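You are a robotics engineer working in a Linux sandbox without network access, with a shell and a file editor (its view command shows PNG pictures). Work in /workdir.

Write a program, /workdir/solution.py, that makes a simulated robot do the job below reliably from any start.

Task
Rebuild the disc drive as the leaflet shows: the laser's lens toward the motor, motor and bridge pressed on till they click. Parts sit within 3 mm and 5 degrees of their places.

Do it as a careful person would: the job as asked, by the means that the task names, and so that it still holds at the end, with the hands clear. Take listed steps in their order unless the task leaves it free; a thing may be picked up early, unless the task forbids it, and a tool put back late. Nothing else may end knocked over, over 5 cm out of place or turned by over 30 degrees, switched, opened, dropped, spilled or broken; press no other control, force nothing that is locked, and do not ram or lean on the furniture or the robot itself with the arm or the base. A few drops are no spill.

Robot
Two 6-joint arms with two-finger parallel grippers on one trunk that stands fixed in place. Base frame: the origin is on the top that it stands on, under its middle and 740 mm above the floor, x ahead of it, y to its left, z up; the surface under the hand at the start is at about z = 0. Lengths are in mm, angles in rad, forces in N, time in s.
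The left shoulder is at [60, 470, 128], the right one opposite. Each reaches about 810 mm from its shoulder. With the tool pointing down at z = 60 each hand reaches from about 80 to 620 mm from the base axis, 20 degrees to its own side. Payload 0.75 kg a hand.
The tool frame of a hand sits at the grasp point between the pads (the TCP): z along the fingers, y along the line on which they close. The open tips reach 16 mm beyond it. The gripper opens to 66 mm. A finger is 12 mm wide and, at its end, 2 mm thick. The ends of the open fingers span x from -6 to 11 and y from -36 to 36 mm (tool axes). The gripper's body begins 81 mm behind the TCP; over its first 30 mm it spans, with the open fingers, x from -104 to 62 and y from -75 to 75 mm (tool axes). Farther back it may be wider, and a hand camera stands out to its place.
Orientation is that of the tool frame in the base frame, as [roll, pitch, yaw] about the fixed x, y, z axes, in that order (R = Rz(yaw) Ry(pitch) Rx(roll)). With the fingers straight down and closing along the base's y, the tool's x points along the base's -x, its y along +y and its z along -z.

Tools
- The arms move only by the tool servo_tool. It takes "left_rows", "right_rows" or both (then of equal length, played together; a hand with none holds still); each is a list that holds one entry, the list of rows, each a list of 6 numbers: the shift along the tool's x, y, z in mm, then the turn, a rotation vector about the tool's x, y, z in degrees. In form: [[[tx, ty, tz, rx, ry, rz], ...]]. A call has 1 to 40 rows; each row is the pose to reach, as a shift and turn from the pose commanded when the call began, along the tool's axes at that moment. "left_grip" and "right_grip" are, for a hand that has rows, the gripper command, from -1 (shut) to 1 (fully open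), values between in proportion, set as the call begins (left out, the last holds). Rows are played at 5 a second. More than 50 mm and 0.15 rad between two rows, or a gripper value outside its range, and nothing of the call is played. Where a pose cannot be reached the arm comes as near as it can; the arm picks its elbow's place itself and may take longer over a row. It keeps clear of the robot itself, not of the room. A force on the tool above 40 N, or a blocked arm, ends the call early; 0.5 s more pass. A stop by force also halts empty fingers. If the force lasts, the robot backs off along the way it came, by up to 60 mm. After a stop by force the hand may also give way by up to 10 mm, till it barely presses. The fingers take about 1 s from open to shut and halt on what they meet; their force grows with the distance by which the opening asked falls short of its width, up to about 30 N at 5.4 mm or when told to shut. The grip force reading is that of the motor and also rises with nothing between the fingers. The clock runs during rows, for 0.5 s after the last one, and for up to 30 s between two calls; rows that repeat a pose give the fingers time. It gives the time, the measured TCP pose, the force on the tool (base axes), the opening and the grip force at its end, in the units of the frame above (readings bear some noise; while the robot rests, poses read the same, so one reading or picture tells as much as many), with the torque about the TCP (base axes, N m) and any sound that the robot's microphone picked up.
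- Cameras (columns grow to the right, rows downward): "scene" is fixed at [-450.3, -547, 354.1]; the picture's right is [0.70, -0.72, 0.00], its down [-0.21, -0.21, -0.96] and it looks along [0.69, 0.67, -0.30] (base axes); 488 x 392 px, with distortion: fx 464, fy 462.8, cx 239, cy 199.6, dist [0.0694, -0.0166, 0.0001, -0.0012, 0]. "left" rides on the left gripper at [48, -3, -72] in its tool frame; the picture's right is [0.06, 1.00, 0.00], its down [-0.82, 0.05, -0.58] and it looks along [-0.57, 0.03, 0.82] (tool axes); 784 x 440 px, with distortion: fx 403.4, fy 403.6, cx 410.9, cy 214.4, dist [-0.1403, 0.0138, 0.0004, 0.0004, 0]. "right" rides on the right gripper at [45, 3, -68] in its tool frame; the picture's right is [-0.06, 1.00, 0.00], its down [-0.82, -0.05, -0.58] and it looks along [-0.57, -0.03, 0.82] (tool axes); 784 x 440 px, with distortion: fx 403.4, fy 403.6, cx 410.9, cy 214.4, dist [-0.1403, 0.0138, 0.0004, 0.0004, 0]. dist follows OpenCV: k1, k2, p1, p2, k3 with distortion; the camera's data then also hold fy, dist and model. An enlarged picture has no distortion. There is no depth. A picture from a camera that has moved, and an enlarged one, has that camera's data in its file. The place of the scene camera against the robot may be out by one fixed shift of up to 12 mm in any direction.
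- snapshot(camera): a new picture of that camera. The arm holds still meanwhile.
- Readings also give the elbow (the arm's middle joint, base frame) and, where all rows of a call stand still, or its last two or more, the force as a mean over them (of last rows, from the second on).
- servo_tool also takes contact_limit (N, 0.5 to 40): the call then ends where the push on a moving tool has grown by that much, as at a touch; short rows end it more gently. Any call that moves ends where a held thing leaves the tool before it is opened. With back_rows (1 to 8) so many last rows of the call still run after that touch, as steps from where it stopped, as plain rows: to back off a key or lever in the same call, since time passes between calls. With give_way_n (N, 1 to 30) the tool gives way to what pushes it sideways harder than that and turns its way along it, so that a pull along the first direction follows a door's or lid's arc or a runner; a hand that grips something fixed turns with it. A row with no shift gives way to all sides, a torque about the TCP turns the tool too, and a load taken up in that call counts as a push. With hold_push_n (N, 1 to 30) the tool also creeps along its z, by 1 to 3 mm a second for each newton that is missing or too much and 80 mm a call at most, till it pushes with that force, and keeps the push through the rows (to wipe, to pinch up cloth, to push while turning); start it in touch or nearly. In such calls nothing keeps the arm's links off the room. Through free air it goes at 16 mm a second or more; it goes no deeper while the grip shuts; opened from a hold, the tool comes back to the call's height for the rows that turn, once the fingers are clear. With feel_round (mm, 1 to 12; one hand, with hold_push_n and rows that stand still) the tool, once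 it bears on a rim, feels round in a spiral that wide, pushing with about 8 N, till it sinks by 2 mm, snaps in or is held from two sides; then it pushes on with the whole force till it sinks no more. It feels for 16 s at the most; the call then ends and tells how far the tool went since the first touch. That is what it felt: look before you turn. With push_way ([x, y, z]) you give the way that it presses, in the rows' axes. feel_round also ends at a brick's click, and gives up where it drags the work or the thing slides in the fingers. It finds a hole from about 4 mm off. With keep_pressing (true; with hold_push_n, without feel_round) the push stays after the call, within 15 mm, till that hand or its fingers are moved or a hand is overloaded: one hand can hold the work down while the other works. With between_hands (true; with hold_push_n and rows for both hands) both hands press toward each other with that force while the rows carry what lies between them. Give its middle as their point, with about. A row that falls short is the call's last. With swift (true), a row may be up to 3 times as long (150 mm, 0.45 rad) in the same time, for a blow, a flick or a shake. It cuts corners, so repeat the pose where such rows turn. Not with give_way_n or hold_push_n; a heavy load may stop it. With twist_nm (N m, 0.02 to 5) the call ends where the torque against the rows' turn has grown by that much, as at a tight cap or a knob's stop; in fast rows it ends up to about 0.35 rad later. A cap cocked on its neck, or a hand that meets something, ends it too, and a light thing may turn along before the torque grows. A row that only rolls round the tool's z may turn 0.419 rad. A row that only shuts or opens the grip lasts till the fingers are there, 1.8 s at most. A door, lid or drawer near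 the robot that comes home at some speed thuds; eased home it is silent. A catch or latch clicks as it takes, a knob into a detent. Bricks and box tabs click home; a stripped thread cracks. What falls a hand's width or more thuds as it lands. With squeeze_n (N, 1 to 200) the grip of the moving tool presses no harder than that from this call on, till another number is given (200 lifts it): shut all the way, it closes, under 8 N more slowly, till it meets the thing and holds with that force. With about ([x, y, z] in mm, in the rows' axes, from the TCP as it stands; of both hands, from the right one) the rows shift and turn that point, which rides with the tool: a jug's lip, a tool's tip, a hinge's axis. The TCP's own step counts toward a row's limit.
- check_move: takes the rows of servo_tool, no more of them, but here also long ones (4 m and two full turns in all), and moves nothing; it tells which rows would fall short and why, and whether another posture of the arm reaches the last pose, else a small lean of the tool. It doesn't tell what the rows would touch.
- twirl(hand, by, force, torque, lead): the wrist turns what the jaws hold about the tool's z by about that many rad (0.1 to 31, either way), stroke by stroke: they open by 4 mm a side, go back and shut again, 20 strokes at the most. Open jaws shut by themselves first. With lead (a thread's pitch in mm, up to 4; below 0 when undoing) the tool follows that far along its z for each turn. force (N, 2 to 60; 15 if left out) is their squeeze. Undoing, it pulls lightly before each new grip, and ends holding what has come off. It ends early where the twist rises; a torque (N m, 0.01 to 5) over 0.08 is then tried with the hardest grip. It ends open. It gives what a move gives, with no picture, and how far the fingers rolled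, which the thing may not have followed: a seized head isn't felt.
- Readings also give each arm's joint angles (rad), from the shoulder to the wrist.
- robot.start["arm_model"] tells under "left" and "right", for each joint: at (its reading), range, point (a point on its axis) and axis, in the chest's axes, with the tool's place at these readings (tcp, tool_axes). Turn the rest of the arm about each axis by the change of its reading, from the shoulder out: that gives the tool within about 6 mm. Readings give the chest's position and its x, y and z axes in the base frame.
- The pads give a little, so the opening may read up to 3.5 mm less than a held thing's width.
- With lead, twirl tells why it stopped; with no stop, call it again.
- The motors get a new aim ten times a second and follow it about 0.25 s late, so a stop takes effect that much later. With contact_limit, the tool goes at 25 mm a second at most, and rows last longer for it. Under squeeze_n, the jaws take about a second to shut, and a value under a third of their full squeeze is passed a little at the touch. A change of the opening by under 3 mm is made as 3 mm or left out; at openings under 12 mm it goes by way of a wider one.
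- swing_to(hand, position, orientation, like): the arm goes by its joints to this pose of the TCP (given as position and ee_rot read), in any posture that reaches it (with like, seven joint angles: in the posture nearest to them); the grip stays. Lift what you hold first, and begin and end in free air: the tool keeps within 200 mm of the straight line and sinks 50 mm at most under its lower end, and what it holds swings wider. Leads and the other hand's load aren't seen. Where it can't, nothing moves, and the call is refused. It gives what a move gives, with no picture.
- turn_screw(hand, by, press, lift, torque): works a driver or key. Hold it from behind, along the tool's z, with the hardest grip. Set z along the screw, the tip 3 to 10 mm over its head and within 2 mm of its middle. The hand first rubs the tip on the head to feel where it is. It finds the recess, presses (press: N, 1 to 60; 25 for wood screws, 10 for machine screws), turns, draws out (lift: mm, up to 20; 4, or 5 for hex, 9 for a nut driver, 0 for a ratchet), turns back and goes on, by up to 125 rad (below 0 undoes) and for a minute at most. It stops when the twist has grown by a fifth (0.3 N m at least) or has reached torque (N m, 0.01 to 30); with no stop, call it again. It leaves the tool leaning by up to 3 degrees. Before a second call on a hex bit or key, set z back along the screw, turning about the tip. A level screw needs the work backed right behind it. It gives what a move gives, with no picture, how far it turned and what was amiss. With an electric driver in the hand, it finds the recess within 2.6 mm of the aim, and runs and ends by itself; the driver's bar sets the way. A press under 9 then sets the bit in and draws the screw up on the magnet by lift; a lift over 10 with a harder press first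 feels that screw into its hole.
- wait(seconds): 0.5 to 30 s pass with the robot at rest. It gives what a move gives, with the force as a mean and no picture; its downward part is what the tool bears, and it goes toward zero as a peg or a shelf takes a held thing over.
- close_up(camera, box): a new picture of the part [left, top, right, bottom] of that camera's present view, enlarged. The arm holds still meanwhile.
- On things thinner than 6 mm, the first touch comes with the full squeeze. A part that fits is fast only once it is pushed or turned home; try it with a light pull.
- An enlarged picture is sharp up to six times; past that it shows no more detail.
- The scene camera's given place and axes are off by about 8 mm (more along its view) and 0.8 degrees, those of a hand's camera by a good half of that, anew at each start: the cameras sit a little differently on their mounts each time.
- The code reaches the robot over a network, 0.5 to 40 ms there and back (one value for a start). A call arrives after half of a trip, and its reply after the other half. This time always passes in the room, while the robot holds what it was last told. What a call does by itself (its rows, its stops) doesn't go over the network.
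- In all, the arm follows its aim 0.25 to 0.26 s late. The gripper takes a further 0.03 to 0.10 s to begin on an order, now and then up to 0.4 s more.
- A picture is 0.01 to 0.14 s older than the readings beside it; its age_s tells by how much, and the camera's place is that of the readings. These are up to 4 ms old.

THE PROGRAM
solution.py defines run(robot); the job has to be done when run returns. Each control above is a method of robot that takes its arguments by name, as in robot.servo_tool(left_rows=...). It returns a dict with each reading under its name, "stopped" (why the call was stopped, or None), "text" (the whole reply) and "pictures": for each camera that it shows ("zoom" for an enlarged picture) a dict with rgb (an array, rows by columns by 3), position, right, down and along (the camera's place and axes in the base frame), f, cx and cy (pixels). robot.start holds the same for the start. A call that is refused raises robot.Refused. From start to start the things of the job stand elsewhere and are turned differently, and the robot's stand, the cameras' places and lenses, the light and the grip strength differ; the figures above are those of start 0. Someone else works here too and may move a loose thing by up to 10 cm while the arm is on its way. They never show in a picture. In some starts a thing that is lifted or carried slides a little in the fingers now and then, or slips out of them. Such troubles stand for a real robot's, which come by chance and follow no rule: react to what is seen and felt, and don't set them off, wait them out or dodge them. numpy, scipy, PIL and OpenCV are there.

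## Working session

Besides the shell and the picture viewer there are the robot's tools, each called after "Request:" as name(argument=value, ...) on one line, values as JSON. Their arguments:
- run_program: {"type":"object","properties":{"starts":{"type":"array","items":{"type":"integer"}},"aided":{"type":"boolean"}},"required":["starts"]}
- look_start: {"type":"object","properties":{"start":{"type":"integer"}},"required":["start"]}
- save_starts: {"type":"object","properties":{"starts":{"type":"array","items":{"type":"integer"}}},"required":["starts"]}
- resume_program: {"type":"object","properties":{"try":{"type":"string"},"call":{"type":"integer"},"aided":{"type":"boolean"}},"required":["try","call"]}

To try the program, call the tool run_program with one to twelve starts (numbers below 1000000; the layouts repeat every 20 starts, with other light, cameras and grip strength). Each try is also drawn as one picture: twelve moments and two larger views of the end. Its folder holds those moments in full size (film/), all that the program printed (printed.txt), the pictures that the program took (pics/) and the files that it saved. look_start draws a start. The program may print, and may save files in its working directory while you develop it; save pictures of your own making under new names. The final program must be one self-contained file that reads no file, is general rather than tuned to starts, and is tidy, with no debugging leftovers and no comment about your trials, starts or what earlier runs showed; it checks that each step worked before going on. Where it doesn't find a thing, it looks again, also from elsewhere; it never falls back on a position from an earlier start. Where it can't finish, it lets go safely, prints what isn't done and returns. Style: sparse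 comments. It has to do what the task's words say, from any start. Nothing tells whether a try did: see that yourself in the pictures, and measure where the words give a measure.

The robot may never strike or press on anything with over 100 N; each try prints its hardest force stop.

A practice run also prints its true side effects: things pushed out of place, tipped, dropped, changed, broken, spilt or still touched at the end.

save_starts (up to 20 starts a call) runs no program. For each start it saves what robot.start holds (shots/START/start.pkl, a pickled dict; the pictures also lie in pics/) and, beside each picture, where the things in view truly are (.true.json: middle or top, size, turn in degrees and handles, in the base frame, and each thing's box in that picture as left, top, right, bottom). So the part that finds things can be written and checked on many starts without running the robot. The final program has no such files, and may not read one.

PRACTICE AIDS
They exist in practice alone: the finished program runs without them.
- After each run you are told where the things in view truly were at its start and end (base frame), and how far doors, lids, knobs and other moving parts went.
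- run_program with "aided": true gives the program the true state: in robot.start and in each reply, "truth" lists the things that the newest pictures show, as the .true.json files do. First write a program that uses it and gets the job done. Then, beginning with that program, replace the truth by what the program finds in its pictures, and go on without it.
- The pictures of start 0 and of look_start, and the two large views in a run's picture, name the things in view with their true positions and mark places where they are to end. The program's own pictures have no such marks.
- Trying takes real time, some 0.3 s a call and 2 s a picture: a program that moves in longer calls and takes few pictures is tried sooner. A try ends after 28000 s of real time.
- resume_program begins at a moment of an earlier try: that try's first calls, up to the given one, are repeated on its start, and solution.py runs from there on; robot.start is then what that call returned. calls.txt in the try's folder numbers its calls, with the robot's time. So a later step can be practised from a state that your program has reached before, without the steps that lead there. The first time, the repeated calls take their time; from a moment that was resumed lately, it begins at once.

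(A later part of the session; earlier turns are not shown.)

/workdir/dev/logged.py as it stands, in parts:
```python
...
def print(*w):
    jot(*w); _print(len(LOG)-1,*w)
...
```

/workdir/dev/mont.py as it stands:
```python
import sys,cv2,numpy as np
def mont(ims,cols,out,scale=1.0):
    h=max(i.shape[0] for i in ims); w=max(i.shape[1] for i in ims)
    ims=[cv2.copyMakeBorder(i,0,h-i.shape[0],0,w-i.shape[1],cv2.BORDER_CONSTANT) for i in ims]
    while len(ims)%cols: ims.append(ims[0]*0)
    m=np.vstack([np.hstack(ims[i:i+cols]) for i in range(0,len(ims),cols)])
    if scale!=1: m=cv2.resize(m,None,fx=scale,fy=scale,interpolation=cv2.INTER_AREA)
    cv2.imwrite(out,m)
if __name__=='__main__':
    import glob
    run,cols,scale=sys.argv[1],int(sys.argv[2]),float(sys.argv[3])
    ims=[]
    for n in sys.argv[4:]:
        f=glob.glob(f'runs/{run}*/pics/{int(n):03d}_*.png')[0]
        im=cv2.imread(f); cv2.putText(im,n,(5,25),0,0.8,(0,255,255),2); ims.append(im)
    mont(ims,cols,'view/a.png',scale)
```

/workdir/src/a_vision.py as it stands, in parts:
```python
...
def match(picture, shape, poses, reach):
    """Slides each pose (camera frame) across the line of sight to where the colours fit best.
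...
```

```bash
cd /workdir; cat src/c_arm.py; cat dev/st.py dev/nv.py dev/p.sh dev/cm.py dev/t_i.py dev/ed.py
```

```text
from a_vision import *

# ---------------------------------------------------------------- arms

UPPER_ARM, FOREARM, HAND = np.array([59.5, 0.0, 300.0]), 300.0, 199.7
LOWEST = np.array([-3.0, -1.7, 0.55, -2.0, 0.25, -2.98])
HIGHEST = np.array([3.0, 1.16, 2.95, 2.0, 2.14, 2.98])
STIFFNESS = np.array([300.0, 300, 300, 110, 110, 110])
SCATTER = np.array([1.2, 2.0, 3.0, 2.0, 2.5, 3.0]) * 1e-3
BEARING = 11.0


class Trouble(Exception):
    """A step that did not work."""


class NoWay(Trouble):
    """A pose that the arm can't get to."""


class Gone(Trouble):
    """A part is not where it was."""


class Dropped(Gone):
    """A part has left the fingers."""


def about_y(a):
    c, s = np.cos(a), np.sin(a)
    return np.array([[c, 0, s], [0, 1, 0], [-s, 0, c]])


def about_z(a):
    c, s = np.cos(a), np.sin(a)
    return np.array([[c, -s, 0], [s, c, 0], [0, 0, 1]])


def downward(yaw, lean=0.0):
    """Fingers down, the camera looking toward yaw, the tips leaning that way (degrees)."""
    return spin(yaw) @ about_y(-np.radians(lean)) @ np.diag([-1.0, 1.0, -1.0])


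def levers(q):
    """The loads on the shoulder and the elbow, about 1 at full stretch."""
    outer = np.sin(q[1] + q[2])
    return (UPPER_ARM @ [np.cos(q[1]), 0, np.sin(q[1])] + FOREARM * outer) / 500, outer


def note(*words):  #dev
    if "LOG" in globals(): jot(len(LOG) - 1, *words)  #dev
    else: print(*words)  #dev
#dev
#dev
class Arm:
    """One arm, in the coordinates of its own readings. Its commands lead each joint by that joint's friction."""

    def __init__(self, robot, side):
        self.robot, self.side = robot, side
        self.shoulder = np.array([60.0, 470.0 if side == "left" else -470.0, 128.0])
        self.take(robot.start)
        self.command = self.forward(self.q - [0, 0.010, 0.004, 0, 0, 0])
        self.way = np.zeros(6)
        self.band = np.zeros((6, 2))
        self.band_doubt = np.array([np.diag([4e-3, h]) ** 2 for h in (7e-4, 2.5e-3, 1.5e-3, 7e-4, 7e-4, 7e-4)])
        self.sounds = []

    def links(self, q):
        """The elbow, the wrist and the tool's pose."""
        R = about_z(q[0]) @ about_y(q[1])
        elbow = self.shoulder + R @ UPPER_ARM
        R = R @ about_y(q[2])
        wrist = elbow + FOREARM * R[:, 2]
        R = R @ about_z(q[3]) @ about_y(q[4]) @ about_z(q[5])
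        return elbow, wrist, pose(R, wrist + HAND * R[:, 2])

    def forward(self, q):
        return self.links(q)[2]

    def joints(self, T):
        w = T[:3, 3] - HAND * T[:3, 2] - self.shoulder
        upper, d = np.linalg.norm(UPPER_ARM), np.linalg.norm(w)
        bend = np.arccos(np.clip((d * d - upper ** 2 - FOREARM ** 2) / (2 * upper * FOREARM), -1, 1))
        skew = np.arctan2(UPPER_ARM[0], UPPER_ARM[2])
        rise = np.arctan2(np.hypot(w[0], w[1]), w[2]) - np.arctan2(FOREARM * np.sin(bend), upper + FOREARM * np.cos(bend))
        waist = np.arctan2(w[1], w[0])
        R = (about_z(waist) @ about_y(rise + bend)).T @ T[:3, :3]
        return np.array([waist, rise - skew, bend + skew, np.arctan2(R[1, 2], R[0, 2]),
                         np.arccos(np.clip(R[2, 2], -1, 1)), np.arctan2(R[2, 1], -R[2, 0])])

    def lead(self, q):
        """How far the command has to be ahead of each joint: sag, and friction that grows with the load."""
        inner, outer = levers(q)
        middle = np.array([0, -20 * inner, -9 * outer, 0, 0, 0]) * 1e-3 + self.band[:, 0]
        half = np.array([2.3, 13.5 * inner, 6.5 * outer, 1.5, 2.2, 1.5]) * 1e-3 + self.band[:, 1]
        return middle + self.way * np.maximum(half, 0)

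    def take(self, reply):
        self.read = pose(Rotation.from_euler("xyz", reply[self.side + "_ee_rot"]).as_matrix(), reply[self.side + "_position"])
        self.q = self.joints(self.read)
        self.opening = reply[self.side + "_opening"]
        self.grip_force = reply[self.side + "_grasp_force"]
        self.force = np.array(reply[self.side + "_ft_force"])
        self.stopped = reply.get("stopped")

    def _rows(self, aims):
        rows, last = [], np.zeros(3)
        for T in inv(self.command) @ np.array(aims):
            turn = Rotation.from_matrix(T[:3, :3]).as_rotvec()
            last = min(turn, turn - 2 * np.pi * unit(turn), key=lambda v: np.linalg.norm(v - last))
            rows.append(np.r_[T[:3, 3], np.degrees(last)].round(4).tolist())
        return {self.side + "_rows": [rows]}

    def allows(self, path):
        """Whether the arm stays clear of the robot itself along these joint places."""
        aims = self._subdivided([self.forward(q) for q in path])
        return not self._short_rows(aims[::-1 - len(aims) // 40][::-1])

    def gets_to(self, q):
        """Whether the arm is clear of the robot itself at these joint places, whatever the way there."""
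        goal = self.forward(q + self.lead(q))
        over = self.joints(raised(goal, 110))
        return 6 not in self._short_rows([self.forward(self.q + (over - self.q) * k / 4) for k in range(1, 5)] + [raised(goal, 40), goal])

    def _short_rows(self, aims):
        try:
            verdict, short, rest = self.robot.check_move(**self._rows(aims))["text"].partition("short")
        except self.robot.Refused:
            return [len(aims)]
        return [int(row) for row in re.findall(r"\d+", rest.split("(")[0])] or [len(aims)] * bool(short)

    def play(self, aims, **options):
        """Sends commanded poses as they are; True if nothing stopped it."""
        try:
            reply = self.robot.servo_tool(**self._rows(aims), **options)
        except self.robot.Refused as refusal:
            raise Trouble("a move was refused: %s" % refusal)
        self.take(reply)
        self.command = self.read if self.stopped else aims[-1]
        if not self.stopped and "out of reach" in reply["text"]:
            self.stopped, self.command = "out of reach", self.forward(self.q + self.lead(self.q))
        self.sounds += re.findall("snap|click|pop", str(reply.get("heard")))
        if reply.get("heard"): note("heard", reply["heard"])  #dev
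        return not self.stopped

    def follow(self, path, learn=True, **options):
        """Goes through these joint places."""
        aims, q, turned_joints = [], self.q, np.zeros(6, bool)
        for goal in path:
            going = np.abs(goal - q) > 2.5e-4
            self.way = np.where(going, np.sign(goal - q), self.way)
            q, turned_joints = np.where(going, goal, q), turned_joints | going
            aims.append(self.forward(q + self.lead(q)))
        aims = self._subdivided(aims)
        before = self.q
        for k in range(0, len(aims), 20):
            if self.play(aims[k:k + 20], **options) and self.force[2] > BEARING:
                self.stopped = "it bears on something"
            if self.stopped:
                return False
        if learn:
            self._learn(np.linalg.norm(q - before), q - self.q, turned_joints)
        return True

    def _subdivided(self, aims):
        rows, last = [], self.command
        for T in aims:
            x = gap(T, last)
            n = 1 + int(max(np.linalg.norm(x[:3]) / 48, np.linalg.norm(x[3:]) / 0.145))
            rows += [moved(last, x * k / n) for k in range(1, n + 1)]
            last = T
        return rows

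    def _learn(self, travel, miss, turned_joints):
        """A small Kalman filter per joint for the middle and the half width of its dead band."""
        for j in range(6):
            self.band_doubt[j] += np.diag([(0.008 * travel) ** 2 + 9e-4 ** 2, (0.001 * travel) ** 2 + 1e-4 ** 2])
            if turned_joints[j]:
                h = np.array([1.0, self.way[j]])
                gain = self.band_doubt[j] @ h / (h @ self.band_doubt[j] @ h + SCATTER[j] ** 2)
                self.band[j] += gain * np.clip(miss[j], -0.015, 0.015)
                self.band_doubt[j] -= np.outer(gain, h @ self.band_doubt[j])

    def route(self, stops, pace, start=None):
        """Joint places through the stops, swinging round the shoulder and eased in and out; pace is in mm a row, for each leg."""
        knots = [self.read if start is None else start] + list(stops)
        Q = np.array([self.joints(T) for T in knots])
        P = np.array([T[:3, 3] for T in knots]) - self.shoulder
        polar = np.c_[np.hypot(P[:, 0], P[:, 1]), np.unwrap(np.arctan2(P[:, 1], P[:, 0])), P[:, 2]]
        rows = np.maximum(np.linalg.norm(np.diff(P, axis=0), axis=1) / pace, np.abs(np.diff(Q, axis=0)).max(1) / 0.12)
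        marks = np.r_[0, np.cumsum(rows + 1e-6)]
        path, done = [], 0.0
        while done < marks[-1]:
            done = min(marks[-1], done + min(1.0, 0.35 + done, 0.15 + 0.5 * (marks[-1] - done)))
            R = self.forward([np.interp(done, marks, column) for column in Q.T])[:3, :3]
            r, a, z = (np.interp(done, marks, column) for column in polar.T)
            path.append(self.joints(pose(R, self.shoulder + [r * np.cos(a), r * np.sin(a), z])))
        return path + path[-1:]

    def glide(self, stops, pace=35.0, **options):
        return self.follow(self.route(stops, pace), **options)

    def land(self, T, within=0.7, tries=3):
        """Comes to rest at T with every joint turning as it does on the way down, so that the way on down is true."""
        q = self.joints(T)
        run = q - self.joints(raised(T, 9))
        run = np.where(run > -1e-3, 1, -1) * np.maximum(np.abs(run), 0.006)
        for _ in range(tries):
            far = int(np.linalg.norm(gap(self.forward(q - run), self.read)[:3]) / 14)
            start = [self.q + (q - run - self.q) * (k + 1) / (far + 1) for k in range(far)]
            if not self.follow(start + [q - k * run for k in (1, 1, 0.66, 0.33, 0, 0)]):
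                return False
            miss = gap(T, self.read)
            if np.hypot(*miss[:2]) < within and abs(miss[2]) < 1.6:
                break
        return True

    def carry_on(self, shift, pace, **options):
        """Shifts the command, which keeps its lead."""
        n = 1 + int(np.linalg.norm(shift[:3]) / pace)
        return self.play([moved(self.command, shift * min(k / n, 1)) for k in range(1, n + 2)], **options)

    def grip(self, opening, rows=6, **options):
        """Sets the fingers (mm; 0 shuts them) while the arm holds still."""
        return self.play([self.command] * rows, **{self.side + "_grip": float(np.clip(opening / 33 - 1, -1, 1))}, **options)
"""a job as checkpointed, without a robot"""
import sys,glob,pickle,zlib,io,time
sys.path[:0]=['/workdir/src','/workdir/dev']
from g_job import *
import g_job
np.set_printoptions(precision=2,suppress=True,linewidth=170)
class NoRobot:
    class Refused(Exception): pass
    def check_move(s,**k): return {'text':'fine'}
def state(run,call):
    f=io.BytesIO(zlib.decompress(open(glob.glob(f'/workdir/runs/{run}*')[0]+f'/state_{call}.bin','rb').read())); n,pics=pickle.load(f)
    class U(pickle.Unpickler):
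        def persistent_load(s,i):
            if i=='robot': return NoRobot()
            a,b=i.split(':')
            if a=='kind': return [k for k in KINDS if k.name==b][0]
            if a=='class': return vars(g_job)[b]
            p=Picture.__new__(Picture); vars(p).update(pics[b]); return p
    return U(f).load()
"""views rebuilt from a run's notes"""
import sys; sys.path[:0]=['/workdir/src','/workdir/dev']
from rp import *
import re
np.set_printoptions(precision=2,suppress=True,linewidth=170)
KN={k.name:k for k in KINDS}
_F={}
def fake(run):
    if run not in _F:
        F=Fake(run); F.H={h:Hand(F,h) for h in('left','right')}; F.V={n[1]:n for n in F.N if n[0]=='view'}; _F[run]=F
    return _F[run]
def noted(run,call):
    F=fake(run); _,_,side,camera,mount,opening,cast,anchored,hd,things=F.V[call]
    h=F.H[side]; h.mount,h.opening=mount,opening; F.n=call
    p=Picture(F.snapshot(side)['pictures'][side]); p.covered=h._cover(p); p.cast=cast
    v=View(p,camera,camera@inv(mount)); v.anchored,v.height_doubt=anchored,hd; v.mount=mount
    W=World(); W.leaflet_ends=(-215.,215.); seats=leaflet_steps()
    for name,T,seated,q in things:
        t=Thing(KN[name],T,q); t.seat=seats[0] if seated else None; W.things.append(t)
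    return v,W
def inspects(run):
    d=glob.glob(f'/workdir/runs/{run}*')[0]; out=[]
    for l in open(d+'/notes.txt'):
        m=re.match(r'(\d+) inspect ([a-z ]+) \[([^\]]*)\] yaw (\S+) tilt (\S+) q (\S+)',l)
        if m: out.append((int(m[1]),KN[m[2]],np.array(m[3].split(),float),float(m[5]),float(m[6])))
    return out
def drawn(v,things,margin=30,s=3,label=''):
    q=v.picture; uv=np.vstack([q.project(apply(v.back,t.cloud())) for t in things]); a=np.maximum(uv.min(0)-margin,0).astype(int); b=(uv.max(0)+margin).astype(int)
    im=cv2.resize((255*(q.rgb[a[1]:b[1],a[0]:b[0],::-1]/255.)**0.8).astype(np.uint8),None,fx=s,fy=s,interpolation=cv2.INTER_CUBIC)
    for t,c in zip(things,[(0,255,255),(255,255,0),(255,0,255)]):
        for p in Outline(q,t.kind.shape,v.back@t.T).drawn(v.back@t.T)[0]: cv2.circle(im,tuple(np.int32((p-a+0.5)*s)),1,c,-1)
    cv2.putText(im,label,(5,20),0,0.6,(255,255,255),2); return im
quiet()
#!/bin/sh
# p.sh RUN from to : the notes of a run between two calls
d=$(ls -d /workdir/runs/$1* | head -1); f=$d/notes.txt; [ -f $f ] || f=$d/printed.txt
grep -v " bench \| spot \| fingers " $f | awk -v a=${2:-0} -v b=${3:-9999} '{ if ($1+0>0) n=$1+0; if (n>=a && n<=b) print }' | sed 's/  */ /g; s/\[ /[/g' | cut -c1-${4:-150}
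"""cm.py RUN cols scale [x0,y0,x1,y1] calls... : pictures by call number"""
import sys; sys.path.insert(0,'/workdir/dev')
from data import *
from mont import mont
run,cols,scale=sys.argv[1],int(sys.argv[2]),float(sys.argv[3]); a=sys.argv[4:]
box=list(map(int,a.pop(0).split(','))) if ',' in a[0] else [0,0,784,440]
log,P=load(run); C={p['call']:p for p in P.values()}; ims=[]
for n in a:
    im=cv2.imread(C[int(n)]['file'])[box[1]:box[3],box[0]:box[2]]
    im=cv2.resize((255*(im/255.)**0.8).astype(np.uint8),None,fx=scale,fy=scale,interpolation=cv2.INTER_CUBIC if scale>1 else cv2.INTER_AREA)
    cv2.putText(im,n,(5,20),0,0.6,(0,255,255),2); ims.append(im)
mont(ims,cols,'/workdir/view/a.png')
"""re-runs the close looks of runs: t_i.py pattern [kind] [tilted]"""
from nv import *
def again(v,W,thing,reach):
    seen=W.recognise(v,thing.kind,thing.middle(),reach,thing)
    if seen.quality<0.6: seen=better(seen,W.judge(v,thing.kind,thing.T,belief(4,5),W.hiders(v,thing),thorough=True))
    return W.settled(v,seen,thing)
if __name__=='__main__':
  for d in sorted(glob.glob('/workdir/runs/'+sys.argv[1]+'*')):
    run=os.path.basename(d)
    for c,k,p,t,q in inspects(run):
        if len(sys.argv)>2 and not re.search(sys.argv[2],k.name): continue
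        if len(sys.argv)>3 and t<8: continue
        v,W=noted(run,c); me=min([x for x in W.things if x.kind is k and not x.seat],key=lambda x:np.linalg.norm(x.T[:3,3]-p),default=None)
        if me is None: continue
        t0=time.time(); s=again(v,W,me,35 if k.large else 20)
        print(run[-3:],c,k.name,'was',p,t,q,'now',describe(s),'%.1fs'%(time.time()-t0),'<<<' if abs(tilt(s.T)-t)>6 or np.linalg.norm(s.T[:3,3]-p)>2.5 else '')
def edit(p,pairs):
    p='/workdir/src/'+p; s=open(p).read()
    for a,b in pairs:
        assert s.count(a)==1,(p,a,s.count(a))
        s=s.replace(a,b)
    open(p,'w').write(s)
def between(p,a,b,new):
    p='/workdir/src/'+p; s=open(p).read(); assert s.count(a)==1,(a,s.count(a))
    i=s.index(a); j=s.index(b,i+1) if b else len(s)
    open(p,'w').write(s[:i]+new+s[j:])
```

```bash
cd /workdir; dev/p.sh 022_start1003 0 9999 170 | head -80; echo ------; dev/p.sh 022_start1034 395 480 170
```

```text
10 search 69.3 left [-100. 90. 203.] ['bridge', 'damper', 'small gear', 'laser block']
24 gone laser block [-26.7 -80.3 28.2] yaw 19.9 tilt 82.9 q 0.47 (e 0.91 m 0.82 c 0.44 s 0.73)
24 search 75.8 right [-145. -299. 197.] ['damper', 'laser block']
27 known deck [-50.5 230.5 16.1] yaw 0.1 tilt 0.2 q 0.51 (e 0.72 m 0.73 c 0.44 s 0.62)
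27 known damper [-37.3 -211. 6.5] yaw 15.8 tilt 1.2 q 0.73 (e 0.81 m 0.82 c 0.81 s 1.00)
27 known large gear [17.4 -149.6 8. ] yaw 11.1 tilt 0.8 q 0.65 (e 0.76 m 0.75 c 0.73 s 0.85)
27 known motor [19.8 -267.4 8.2] yaw 25.1 tilt 0.8 q 0.54 (e 0.80 m 0.80 c 0.63 s 0.68)
27 known damper [-113. -292. 5.] yaw 24.6 tilt 0.5 q 0.66 (e 0.79 m 0.74 c 0.70 s 1.00)
27 known damper [-206.2 -240.3 -2.6] yaw 14.8 tilt 0.7 q 0.67 (e 0.83 m 0.82 c 0.65 s 1.00)
27 known disc clamp [-107.8 170.9 7.1] yaw 8.2 tilt 0.2 q 0.58 (e 0.83 m 0.83 c 0.50 s 1.00)
27 known bridge [91.9 221.4 7.9] yaw -0.0 tilt 3.2 q 0.55 (e 0.68 m 0.66 c 0.64 s 0.63)
27 known small gear [32. -341.3 5.5] yaw 16.4 tilt 0.5 q 0.60 (e 0.67 m 0.64 c 0.79 s 1.00)
27 known damper [161. -231.5 7. ] yaw -167.3 tilt 89.2 q 0.66 (e 0.85 m 0.86 c 0.75 s 0.84)
27 known laser block [-173.3 -367.4 9.8] yaw -112.7 tilt 99.0 q 0.47 (e 0.91 m 0.77 c 0.38 s 5.69)
27 ===== damper t 75.2
27 plan right cost 5.2 seat tool [-38. -211. 29.] [0.09 0.13 -0.99] [-0.48 -0.86 -0.16]
31 inspect damper [-38.1 -209.4 7.3] yaw -0.1 tilt 1.0 q 0.80 (e 0.89 m 0.90 c 0.81 s 1.00) moved [-0.8 1.5 0.8]
31 plan right cost 4.5 seat tool [-38. -209. 28.] [0.1 0.15 -0.98] [-0.49 -0.85 -0.18]
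34 take miss [-0.8 0.6 -0.6] None [0. 0.5 3.8]
35 gripped 11.6 7.0
40 in hand damper score 0.59 m 0.61 n 71 change [0.2 -0.1 -1.5 -0.2 0.5 1.6] open 11.6 True
40 line up [-0.9 0.9 33.2] turn 0.6
42 in hand damper score 0.60 m 0.61 n 71 change [-0. -0.1 0.1 0.1 0.1 -0. ] open 11.6 True
42 line up [0.2 0.1 24.1] turn 1.1
44 in hand damper score 0.59 m 0.62 n 73 change [0.4 0. -0.8 0.3 -0.5 -0.5] open 12.6 True
44 lowered to 12.7 [-0.2 0.2 12.3] turn 0.6 force [0.9 2.4 2.1] None
46 in hand damper score 0.59 m 0.62 n 73 change [0.1 0. -0.1 -0.1 0.3 0.5] open 12.6 True
46 lowered to -1.5 [-0.5 0.3 -0.3] turn 0.6 force [-1.6 -1.1 2. ] None
50 verify damper [48.1 42.1 12. ] yaw -0.0 tilt 1.5 q 0.78 (e 0.94 m 0.94 c 0.69 s 0.98) off [0.1 0.1 0.7]
50 ===== damper t 114.1
57 plan right cost 4.2 seat tool [-114. -289. 26.] [0. -0.01 -1. ] [0.42 -0.91 0.01]
62 inspect damper [-110.5 -284.2 8.6] yaw 0.0 tilt 1.1 q 0.72 (e 0.80 m 0.81 c 0.81 s 1.00) moved [2.6 7.7 3.6]
72 plan right cost 4.9 seat tool [-112. -282. 28.] [-0. 0.02 -1. ] [0.5 -0.87 -0.02]
75 take miss [-0.2 -0. -0.1] None [1.1 0.5 3.1]
76 gripped 12.8 3.4
81 in hand damper score 0.77 m 0.76 n 75 change [0.7 -0.1 0.3 -0. 0.8 -0. ] open 12.8 True
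81 line up [2.3 -0.2 32.5] turn 1.2
83 in hand damper score 0.79 m 0.81 n 75 change [0. -0. -0. 0.1 0.2 -0. ] open 12.8 True
83 line up [-0.5 -0.1 23.5] turn 1.7
85 in hand damper score 0.78 m 0.79 n 76 change [0.3 0. -0.4 -0. 0.2 0. ] open 13.2 True
85 lowered to 12.7 [-0.3 0.6 14.1] turn 2.3 force [0.7 1.5 2.4] None
87 in hand damper score 0.77 m 0.78 n 78 change [0. -0. -0.3 0.2 -0.6 -0. ] open 13.4 True
87 lowered to -1.5 [-0.5 -0.1 -0.1] turn 1.8 force [0.6 -2. 6.5] None
91 verify damper [-48.4 42.5 11.1] yaw -0.0 tilt 0.6 q 0.77 (e 0.92 m 0.92 c 0.70 s 1.00) off [-0.4 0.5 -0.2]
91 ===== damper t 148.2
99 plan right cost 4.1 seat tool [-206. -237. 19.] [-0.01 -0.01 -1. ] [-0. -1. 0.01]
103 inspect damper [-203. -231.9 4.1] yaw 177.8 tilt 1.4 q 0.71 (e 0.82 m 0.82 c 0.76 s 1.00) moved [3.1 8.2 6.7]
111 plan right cost 4.2 seat tool [-203. -230. 24.] [-0. 0.02 -1. ] [-0.04 -1. -0.02]
114 take miss [-0.1 0. 0.1] None [0. 0.1 1.9]
115 gripped 12.6 6.2
120 heard thud
INJECTED drop of damper [47. 6. 85.]
trouble: the damper left the fingers
123 plan right cost 12.7 rest tool [159. -232. 22.] [0.53 0.12 -0.84] [-0.82 -0.19 -0.54]
127 inspect damper [160.9 -230.1 7.5] yaw -169.3 tilt 89.7 q 0.69 (e 0.88 m 0.88 c 0.77 s 1.00) moved [-0.1 1.1 0.4]
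127 plan right cost 12.5 rest tool [159. -231. 23.] [0.52 0.1 -0.85] [-0.83 -0.16 -0.53]
130 take miss [0.3 0.4 0.3] None [-4.6 -2. 2.4]
131 gripped 11.6 7.2
135 shaken 0.52 0.81
135 in hand damper score 0.70 m 0.71 n 78 change [0.9 -0.2 -0.7 -0.2 -0. 1. ] open 11.6 True
140 inspect damper [-23.9 -211.6 9.9] yaw 179.7 tilt 2.2 q 0.61 (e 0.71 m 0.75 c 0.75 s 0.82) moved [3.6 -0.5 -1. ]
140 plan right cost 3.8 seat tool [-24. -210. 29.] [-0.01 0.04 -1. ] [0.25 -0.97 -0.04]
144 inspect damper [-24.8 -212.1 8.5] yaw -0.3 tilt 1.1 q 0.73 (e 0.81 m 0.82 c 0.81 s 1.00) moved [-0.9 -0.3 -1.4]
144 plan right cost 3.9 seat tool [-25. -210. 28.] [-0.01 0.02 -1. ] [0.25 -0.97 -0.02]
147 take miss [-0.3 0.1 0.1] None [0.8 1. 2.7]
148 gripped 12.8 4.2
152 in hand damper score 0.68 m 0.68 n 74 change [-0. -0.1 -0.3 0.1 1. 0. ] open 12.8 True
152 line up [-1.1 -0.9 31. ] turn 1.7
156 in hand damper score 0.67 m 0.69 n 74 change [0.1 -0. -0.1 0.1 0.1 -0. ] open 12.8 True
156 line up [-0.1 1.8 24.2] turn 1.9
158 in hand damper score 0.66 m 0.68 n 74 change [0.1 0. -0.1 0.1 0.1 -0. ] open 12.8 True
158 line up [0.6 1.1 24.5] turn 1.8
162 in hand damper score 0.70 m 0.71 n 74 change [-0. -0. 0. 0.1 0. -0. ] open 12.8 True
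162 line up [0.2 1.6 25.1] turn 1.7
164 in hand damper score 0.71 m 0.72 n 74 change [0. -0. -0. -0. 0.1 0. ] open 12.8 True
164 line up [0.7 1. 25.1] turn 1.4
166 in hand damper score 0.67 m 0.60 n 74 change [0.9 0.1 -1.5 -0.1 3.7 -0.1] open 13.2 True
166 lowered to 12.7 [-0.4 0.2 13.6] turn 4.9 force [0.7 -0.2 3.2] None
168 in hand damper score 0.72 m 0.72 n 76 change [0.1 0. -0.2 0. -0.1 -0. ] open 13.4 True
168 lowered to -1.5 [-0.2 -0.4 0.3] turn 4.9 force [-1.5 -3.4 5.5] None
------
400 inspect motor [3.4 -293.1 8.9] yaw -0.2 tilt 0.2 q 0.69 (e 0.79 m 0.78 c 0.75 s 1.00) moved [1.2 0.9 3. ]
400 plan right cost 4.8 seat tool [5. -291. 34.] [-0. 0. -1.] [-0.71 -0.7 -0. ]
403 take miss [-0. 0.2 0.4] None [0.3 -0.4 3.2]
404 gripped 25.3 33.2
410 in hand motor score 0.67 m 0.58 n 145 change [0.6 -0.1 -1. 0.3 0.1 0. ] open 25.3 True
410 base 0.87 311 [0.1 0.1 -0.2 -0.5 0. 0.1]
410 line up [-2.6 -1.9 13.4] turn 0.6
414 in hand motor score 0.75 m 0.75 n 147 change [0.2 -0.1 -0.3 0.2 0.2 0. ] open 25.3 True
414 base 0.83 337 [0.2 0.1 -0.2 -0.4 -0.1 -0. ]
414 line up [1.6 1.2 10.3] turn 0.9
416 in hand motor score 0.68 m 0.67 n 147 change [0. 0. -0.1 -0. -0. -0. ] open 25.3 True
416 base 0.84 343 [0.2 0.1 -0.2 -0.4 -0.1 0. ]
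416 line up [0.3 -0.2 9.1] turn 0.9
418 in hand motor score 0.73 m 0.73 n 146 change [0. 0. -0.2 -0.2 -0. 0. ] open 25.3 True
418 lowered to -1.5 [0.7 0.7 1.3] turn 0.4 force [1.3 4.3 10.9] None
419 press 7 0.3 [1.1 2.1 11.2] None
420 press 11 0.2 [1.4 6.9 15.7] None
421 heard snap
421 press 15 -0.6 [2.2 6.9 18.4] None
425 verify motor [-17.1 24.3 25.4] yaw 38.5 tilt 9.7 q 0.20 (e 0.56 m 0.50 c 0.16 s 0.96) off [2.9 2.3 -1.5]
426 inspect motor [-20.8 21.3 31.8] yaw -4.1 tilt 1.1 q 0.22 (e 0.50 m 0.49 c 0.19 s 0.82) moved [-1.1 -0.6 4. ]
trouble: the motor does not sit right
426 search 39.6 right [8. -49. 205.] ['motor']
430 search 10.9 right [-1. -123. 205.] ['motor']
433 search 4.2 right [-91. -224. 205.] ['motor']
438 search 2.4 left [-27. 287. 197.] ['motor']
443 search 1.8 left [-198. 217. 197.] ['motor']
446 shaken 0.58 0.69
446 search 1.0 left [-26. -10. 197.] ['motor']
451 search 0.6 left [-48. 153. 197.] ['motor']
455 search 0.4 right [-93. -375. 205.] ['motor']
460 search 0.3 right [26. -281. 205.] ['motor']
464 search 0.2 left [-298. 367. 197.] ['motor']
472 search 0.2 left [-75. 90. 197.] ['motor']
476 search 0.2 left [-27. 384. 197.] ['motor']
479 plan left cost 6.5 rest tool [-75. -43. 51.] [-0.51 0.01 -0.86] [-0.86 0.02 0.51]
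```

```bash
cd /workdir; python3 dev/cm.py 022_start1034 2 2 230,100,620,340 418 425 426 430
```

```text
(no output)
```

View /workdir/view/a.png

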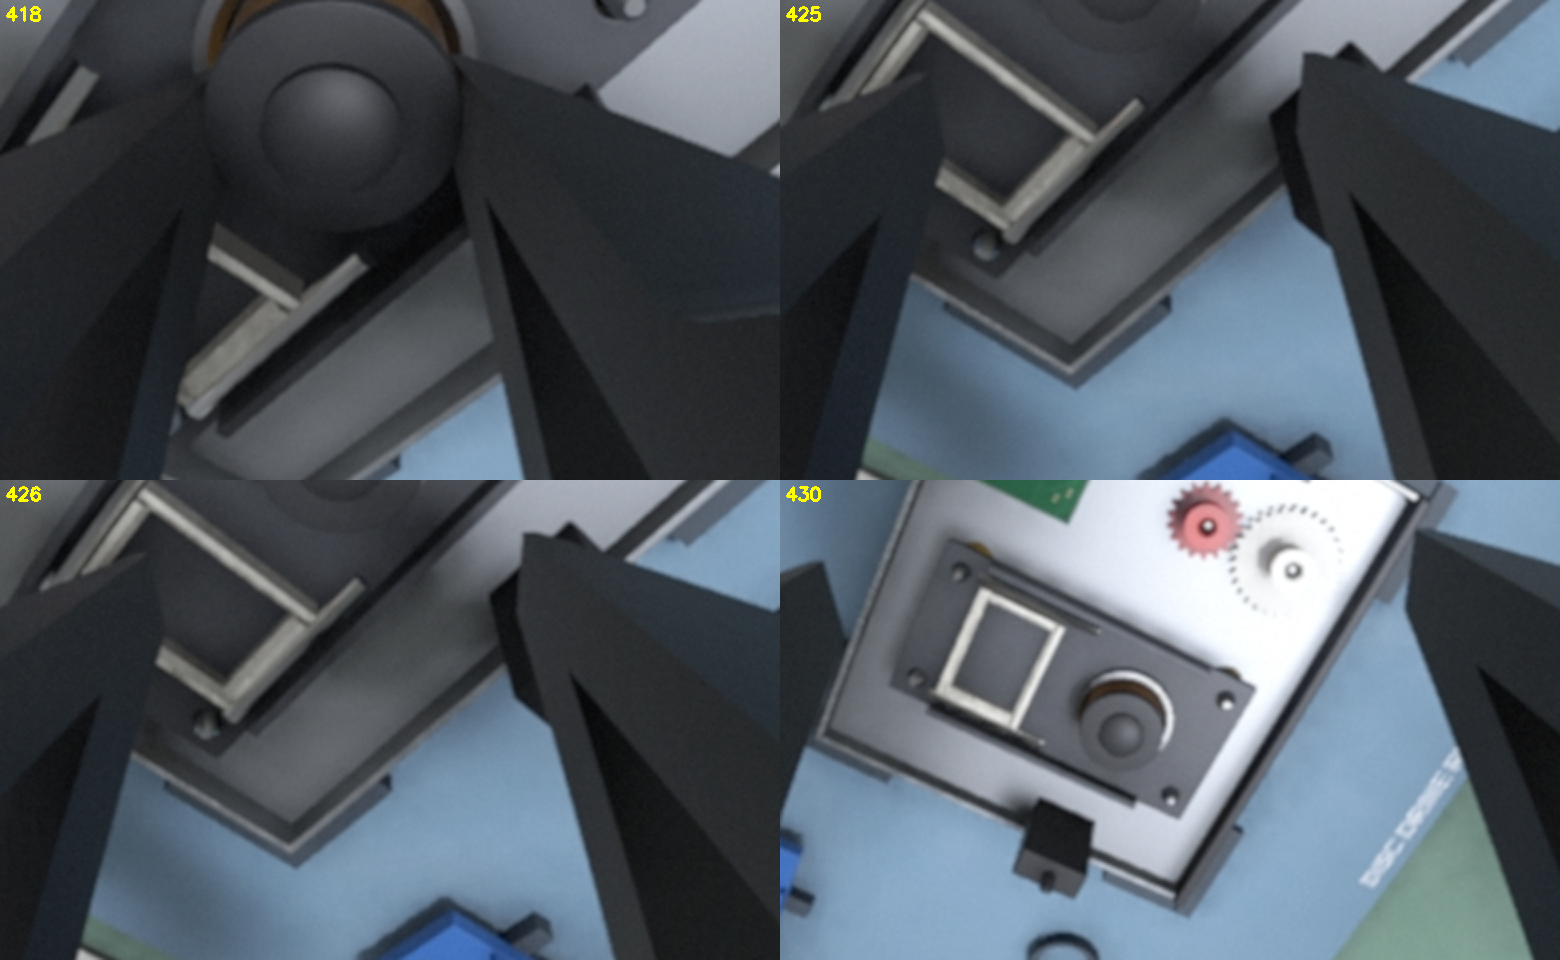

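```bash
cd /workdir; python3 - <<'E'
import glob,re,numpy as np,collections
D=collections.defaultdict(list)
for d in sorted(glob.glob('runs/01[589]_*')+glob.glob('runs/022_*')):
    try: L=open(d+'/notes.txt').read().split('\n')
    except: continue
    for l in L:
        m=re.match(r'(\d+) verify ([a-z ]+) \[.*tilt (\S+) q (\S+) \(e (\S+) m (\S+) c (\S+) s (\S+)\) off \[([^\]]*)\]',l)
        if m:
            o=np.array(m[9].split(),float)
            D[m[2]].append((d[5:],int(m[1]),float(m[3]),float(m[5]),float(m[7]),np.hypot(*o[:2]),o[2]))
for k,v in D.items():
    A=np.array([x[2:] for x in v])
    print(k,len(v),'tilt',np.percentile(A[:,0],[50,90,100]).round(1),'e',np.percentile(A[:,1],[0,5,50]).round(2),'c',np.percentile(A[:,2],[0,5,50]).round(2),'aside',np.percentile(A[:,3],[50,95,100]).round(1),'up',np.percentile(A[:,4],[0,5,95,100]).round(1))
    for x in v:
        if x[2]>4 or x[3]<0.6 or x[4]<0.12 or x[5]>1.8 or abs(x[6])>1.8: print('    ',x)
E
python3 dev/cm.py 022_start1034 2 1 425 430
```

```text
damper 140 tilt [1.1 1.6 2.4] e [0.83 0.86 0.91] c [0.62 0.64 0.69] aside [0.5 0.9 1.7] up [-3.3 -1.5  0.6  1.2]
     ('018_start101', 186, 1.3, 0.86, 0.73, np.float64(0.223606797749979), np.float64(-2.4))
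     ('022_start1009', 245, 2.0, 0.83, 0.73, np.float64(1.0816653826391969), np.float64(-2.4))
     ('022_start1020', 109, 1.0, 0.89, 0.68, np.float64(0.7615773105863908), np.float64(-2.6))
     ('022_start1026', 232, 0.3, 0.87, 0.64, np.float64(0.5385164807134504), np.float64(-2.9))
     ('022_start1036', 223, 0.9, 0.85, 0.73, np.float64(0.41231056256176607), np.float64(-3.3))
     ('022_start156', 331, 0.2, 0.86, 0.69, np.float64(0.5), np.float64(-2.6))
small gear 34 tilt [0.3 0.5 0.6] e [0.67 0.68 0.76] c [0.1  0.74 0.79] aside [0.5 0.9 1. ] up [-0.8 -0.5  0.3  0.6]
     ('018_start118', 1873, 0.3, 1.0, 0.1, np.float64(0.3605551275463989), np.float64(-0.8))
large gear 34 tilt [0.6 0.8 1. ] e [0.73 0.8  0.88] c [0.12 0.16 0.24] aside [0.5 0.8 1.3] up [-0.7 -0.3  0.9  1.6]
deck 32 tilt [0.2 0.4 0.7] e [0.79 0.81 0.91] c [0.16 0.18 0.26] aside [0.5 0.8 1. ] up [-0.5 -0.4 -0.1  0. ]
motor 32 tilt [1.1 1.8 9.7] e [0.55 0.56 0.67] c [0.16 0.21 0.26] aside [0.8 1.4 3.7] up [-1.5 -1.2  0.6  1. ]
     ('018_start119', 312, 0.1, 0.55, 0.2, np.float64(0.5), np.float64(0.8))
     ('019_start147', 363, 1.4, 0.57, 0.22, np.float64(0.8), np.float64(1.0))
     ('022_start1007', 340, 0.7, 0.55, 0.31, np.float64(0.8062257748298549), np.float64(-0.3))
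     ('022_start1009', 369, 0.9, 0.59, 0.26, np.float64(0.8246211251235321), np.float64(-0.6))
     ('022_start1012', 493, 1.8, 0.56, 0.26, np.float64(1.0770329614269007), np.float64(-1.0))
     ('022_start1020', 288, 1.1, 0.57, 0.24, np.float64(1.2649110640673518), np.float64(-1.2))
     ('022_start1034', 425, 9.7, 0.56, 0.16, np.float64(3.7013511046643495), np.float64(-1.5))
laser block 32 tilt [2.2 4.4 6.5] e [0.79 0.82 0.92] c [0.17 0.17 0.48] aside [0.8 1.6 2. ] up [-1.7 -1.1  1.3  1.6]
     ('018_start118', 1978, 5.2, 0.93, 0.48, np.float64(1.0295630140987), np.float64(-0.0))
     ('018_start123', 401, 4.6, 0.92, 0.51, np.float64(0.806225774829855), np.float64(-0.2))
     ('018_start130', 323, 5.5, 0.93, 0.48, np.float64(1.2649110640673518), np.float64(-0.2))
     ('022_start1020', 399, 6.5, 0.9, 0.47, np.float64(1.5264337522473748), np.float64(-0.1))
     ('022_start156', 538, 2.4, 0.92, 0.18, np.float64(1.9849433241279208), np.float64(-1.1))
bridge 30 tilt [0.4 1.5 2. ] e [0.65 0.71 0.79] c [0.4  0.41 0.46] aside [0.4 1.  1.1] up [-0.6 -0.5  0.5  0.7]
disc clamp 30 tilt [1.  1.5 1.9] e [0.8  0.81 0.86] c [0.73 0.77 0.8 ] aside [0.9 1.3 1.7] up [-4.4 -4.3 -0.2  0.1]
     ('018_start101', 403, 0.6, 0.8, 0.8, np.float64(1.063014581273465), np.float64(-4.3))
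     ('018_start117', 473, 1.4, 0.86, 0.78, np.float64(0.1), np.float64(-3.2))
     ('018_start118', 2095, 0.7, 0.85, 0.79, np.float64(0.3605551275463989), np.float64(-4.4))
     ('018_start119', 423, 0.5, 0.84, 0.8, np.float64(0.8602325267042626), np.float64(-3.1))
     ('018_start123', 473, 1.2, 0.87, 0.78, np.float64(0.5099019513592785), np.float64(-3.0))
     ('018_start124', 422, 1.2, 0.85, 0.8, np.float64(0.3605551275463989), np.float64(-2.8))
     ('018_start130', 469, 1.9, 0.87, 0.79, np.float64(0.9219544457292888), np.float64(-3.3))
     ('018_start132', 422, 0.8, 0.81, 0.8, np.float64(0.9219544457292886), np.float64(-3.6))
     ('018_start135', 412, 1.1, 0.87, 0.82, np.float64(0.1414213562373095), np.float64(-2.5))
     ('019_start140', 768, 1.2, 0.83, 0.79, np.float64(0.9486832980505138), np.float64(-4.1))
     ('019_start142', 485, 1.0, 0.88, 0.83, np.float64(0.8602325267042626), np.float64(-3.3))
     ('019_start145', 438, 1.1, 0.86, 0.82, np.float64(0.6403124237432849), np.float64(-3.1))
     ('019_start147', 569, 1.5, 0.87, 0.8, np.float64(1.16619037896906), np.float64(-3.0))
     ('019_start149', 807, 1.7, 0.87, 0.81, np.float64(1.16619037896906), np.float64(-3.2))
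     ('019_start150', 465, 1.3, 0.85, 0.81, np.float64(1.2041594578792296), np.float64(-3.2))
     ('019_start154', 529, 1.5, 0.88, 0.8, np.float64(0.4242640687119285), np.float64(-2.1))
     ('019_start157', 393, 1.6, 0.84, 0.79, np.float64(1.0295630140987), np.float64(-2.7))
     ('019_start158', 533, 0.7, 0.84, 0.8, np.float64(0.31622776601683794), np.float64(-2.9))
     ('022_start1008', 413, 0.9, 0.84, 0.8, np.float64(0.6403124237432849), np.float64(-2.7))
     ('022_start1009', 476, 0.6, 0.88, 0.82, np.float64(1.3), np.float64(-3.6))
     ('022_start1012', 579, 1.4, 0.82, 0.79, np.float64(0.8544003745317531), np.float64(-3.4))
     ('022_start1020', 488, 0.7, 0.87, 0.81, np.float64(0.7280109889280518), np.float64(-2.3))
     ('022_start1036', 428, 1.0, 0.83, 0.78, np.float64(0.8602325267042626), np.float64(-4.2))
     ('022_start11', 515, 1.4, 0.86, 0.8, np.float64(0.9219544457292886), np.float64(-3.3))
     ('022_start153', 615, 1.0, 0.86, 0.73, np.float64(0.6708203932499369), np.float64(-2.6))
     ('022_start156', 608, 1.0, 0.83, 0.77, np.float64(0.9899494936611665), np.float64(-3.7))
```

View /workdir/view/a.png

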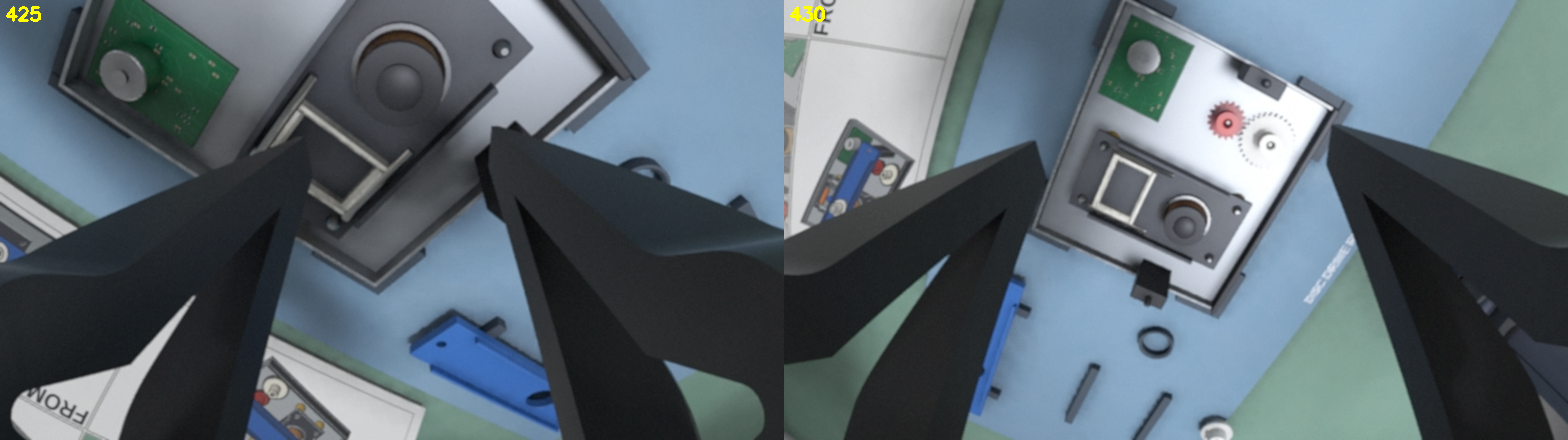

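```bash
cd /workdir; dev/p.sh 022_start1026 0 9999 170 | grep -n "INJECTED\|trouble" | head; dev/p.sh 022_start1026 0 9999 170 | tail -42; grep -v "^[0-9]" runs/022_start1026/notes.txt | head -20; ls runs/022_start1026 | head -30
```

```text
102:INJECTED drop of large gear [66. 3. 107.]
103:trouble: the large gear left the fingers
125:INJECTED drop of deck [6. 22. 85.]
126:trouble: the deck left the fingers
138:trouble: the deck can't be reached
139:trouble: the deck can't be reached
140:trouble: the deck can't be reached
141:trouble: the deck can't be reached
142:trouble: the deck can't be reached
143:trouble: the deck can't be reached
286 plan left cost 3.3 seat tool [109. 32. 35.] [0.01 -0.01 -1. ] [-0.63 0.78 -0.01]
289 take miss [0.2 0.6 0.3] None [1.3 -0.4 3. ]
290 gripped 12.8 33.3
296 in hand large gear score 0.73 m 0.72 n 201 change [0.7 0. -0.3 0. 0.1 -0.1] open 12.8 True
296 line up [-0. 0.3 26.1] turn 0.8
300 in hand large gear score 0.75 m 0.77 n 201 change [0.1 0. -0.1 -0.1 0.1 -0.1] open 12.8 True
300 line up [0.7 -0.1 16. ] turn 1.0
302 in hand large gear score 0.69 m 0.69 n 201 change [0.1 -0. 0. 0.1 0.3 0.1] open 12.8 True
302 lowered to 6 [-0.1 0.2 7.7] turn 1.3 force [0.5 -0.9 1.7] None
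304 in hand large gear score 0.61 m 0.58 n 201 change [-0.2 0. 0.2 0. -0.5 -0.1] open 12.8 True
304 lowered to -1.5 [-0.2 -0.1 0.8] turn 0.9 force [-0.5 1.5 11. ] None
308 verify large gear [-46. -46.4 12.1] yaw 9.3 tilt 0.5 q 0.32 (e 0.73 m 0.73 c 0.20 s 1.00) off [-0. -0.4 0.8]
308 ===== deck t 403.6
316 plan left cost 1.7 seat tool [-45. 232. 33.] [-0.17 -0. -0.99] [-0.99 0. 0.17]
322 inspect deck [-50.2 229.3 17.3] yaw -0.1 tilt 0.5 q 0.63 (e 0.86 m 0.84 c 0.54 s 0.80) moved [0.4 -3.2 1.4]
323 plan left cost 2.1 seat tool [-45. 229. 34.] [-0.18 0.01 -0.98] [-0.98 -0. 0.18]
326 take miss [0.3 -0.2 -0.1] None [1.2 -1.1 3.3]
327 gripped 55.4 33.1
INJECTED drop of deck [6. 22. 85.]
trouble: the deck left the fingers
335 search 81.9 left [-26. 84. 206.] ['deck']
338 gone disc clamp [-9.9 130. 6.2] yaw -7.1 tilt 0.6 q 0.66 (e 0.77 m 0.77 c 0.74 s 1.00)
338 search 22.2 left [-76. 135. 206.] ['deck']
341 search 9.1 left [-51. 208. 206.] ['deck']
344 search 5.1 left [-49. -82. 191.] ['deck']
347 search 2.7 left [-101. 284. 206.] ['deck']
351 search 2.5 left [65. -3. 191.] ['deck']
354 search 0.9 right [-94. -346. 197.] ['deck']
360 search 1.0 right [35. -143. 197.] ['deck']
363 plan left cost 107.5 rest tool [-67. 11. 51.] [0.49 -0.52 -0.7 ] [-0.52 -0.82 0.25]
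366 plan left cost 359.0 rest tool [-70. 7. 53.] [0.49 -0.52 -0.7 ] [0.52 0.82 -0.25]
trouble: the deck can't be reached
trouble: the deck can't be reached
trouble: the deck can't be reached
trouble: the deck can't be reached
trouble: the deck can't be reached
trouble: the deck can't be reached
trouble: the deck can't be reached
trouble: the deck can't be reached
trouble: the deck can't be reached
not fitted: deck, motor, laser block, bridge, disc clamp
calls 369 pics 59 real 1730 cpu 302 began 99017
INJECTED drop of large gear [ 66.   3. 107.]
trouble: the large gear left the fingers
INJECTED drop of deck [ 6. 22. 85.]
trouble: the deck left the fingers
trouble: the deck can't be reached
trouble: the deck can't be reached
trouble: the deck can't be reached
trouble: the deck can't be reached
trouble: the deck can't be reached
trouble: the deck can't be reached
trouble: the deck can't be reached
trouble: the deck can't be reached
trouble: the deck can't be reached
not fitted: deck, motor, laser block, bridge, disc clamp
calls 369 pics 59 real 1730 cpu 302 began 99017
calls.txt
film
film.png
log.pkl
notes.pkl
notes.txt
pics
printed.txt
solution.py
state_128.bin
state_232.bin
state_259.bin
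state_308.bin
state_31.bin
state_60.bin
state_82.bin
```

```bash
cd /workdir; python3 dev/cm.py 022_start1026 2 1 338 341 344 351
```

```text
(no output)
```

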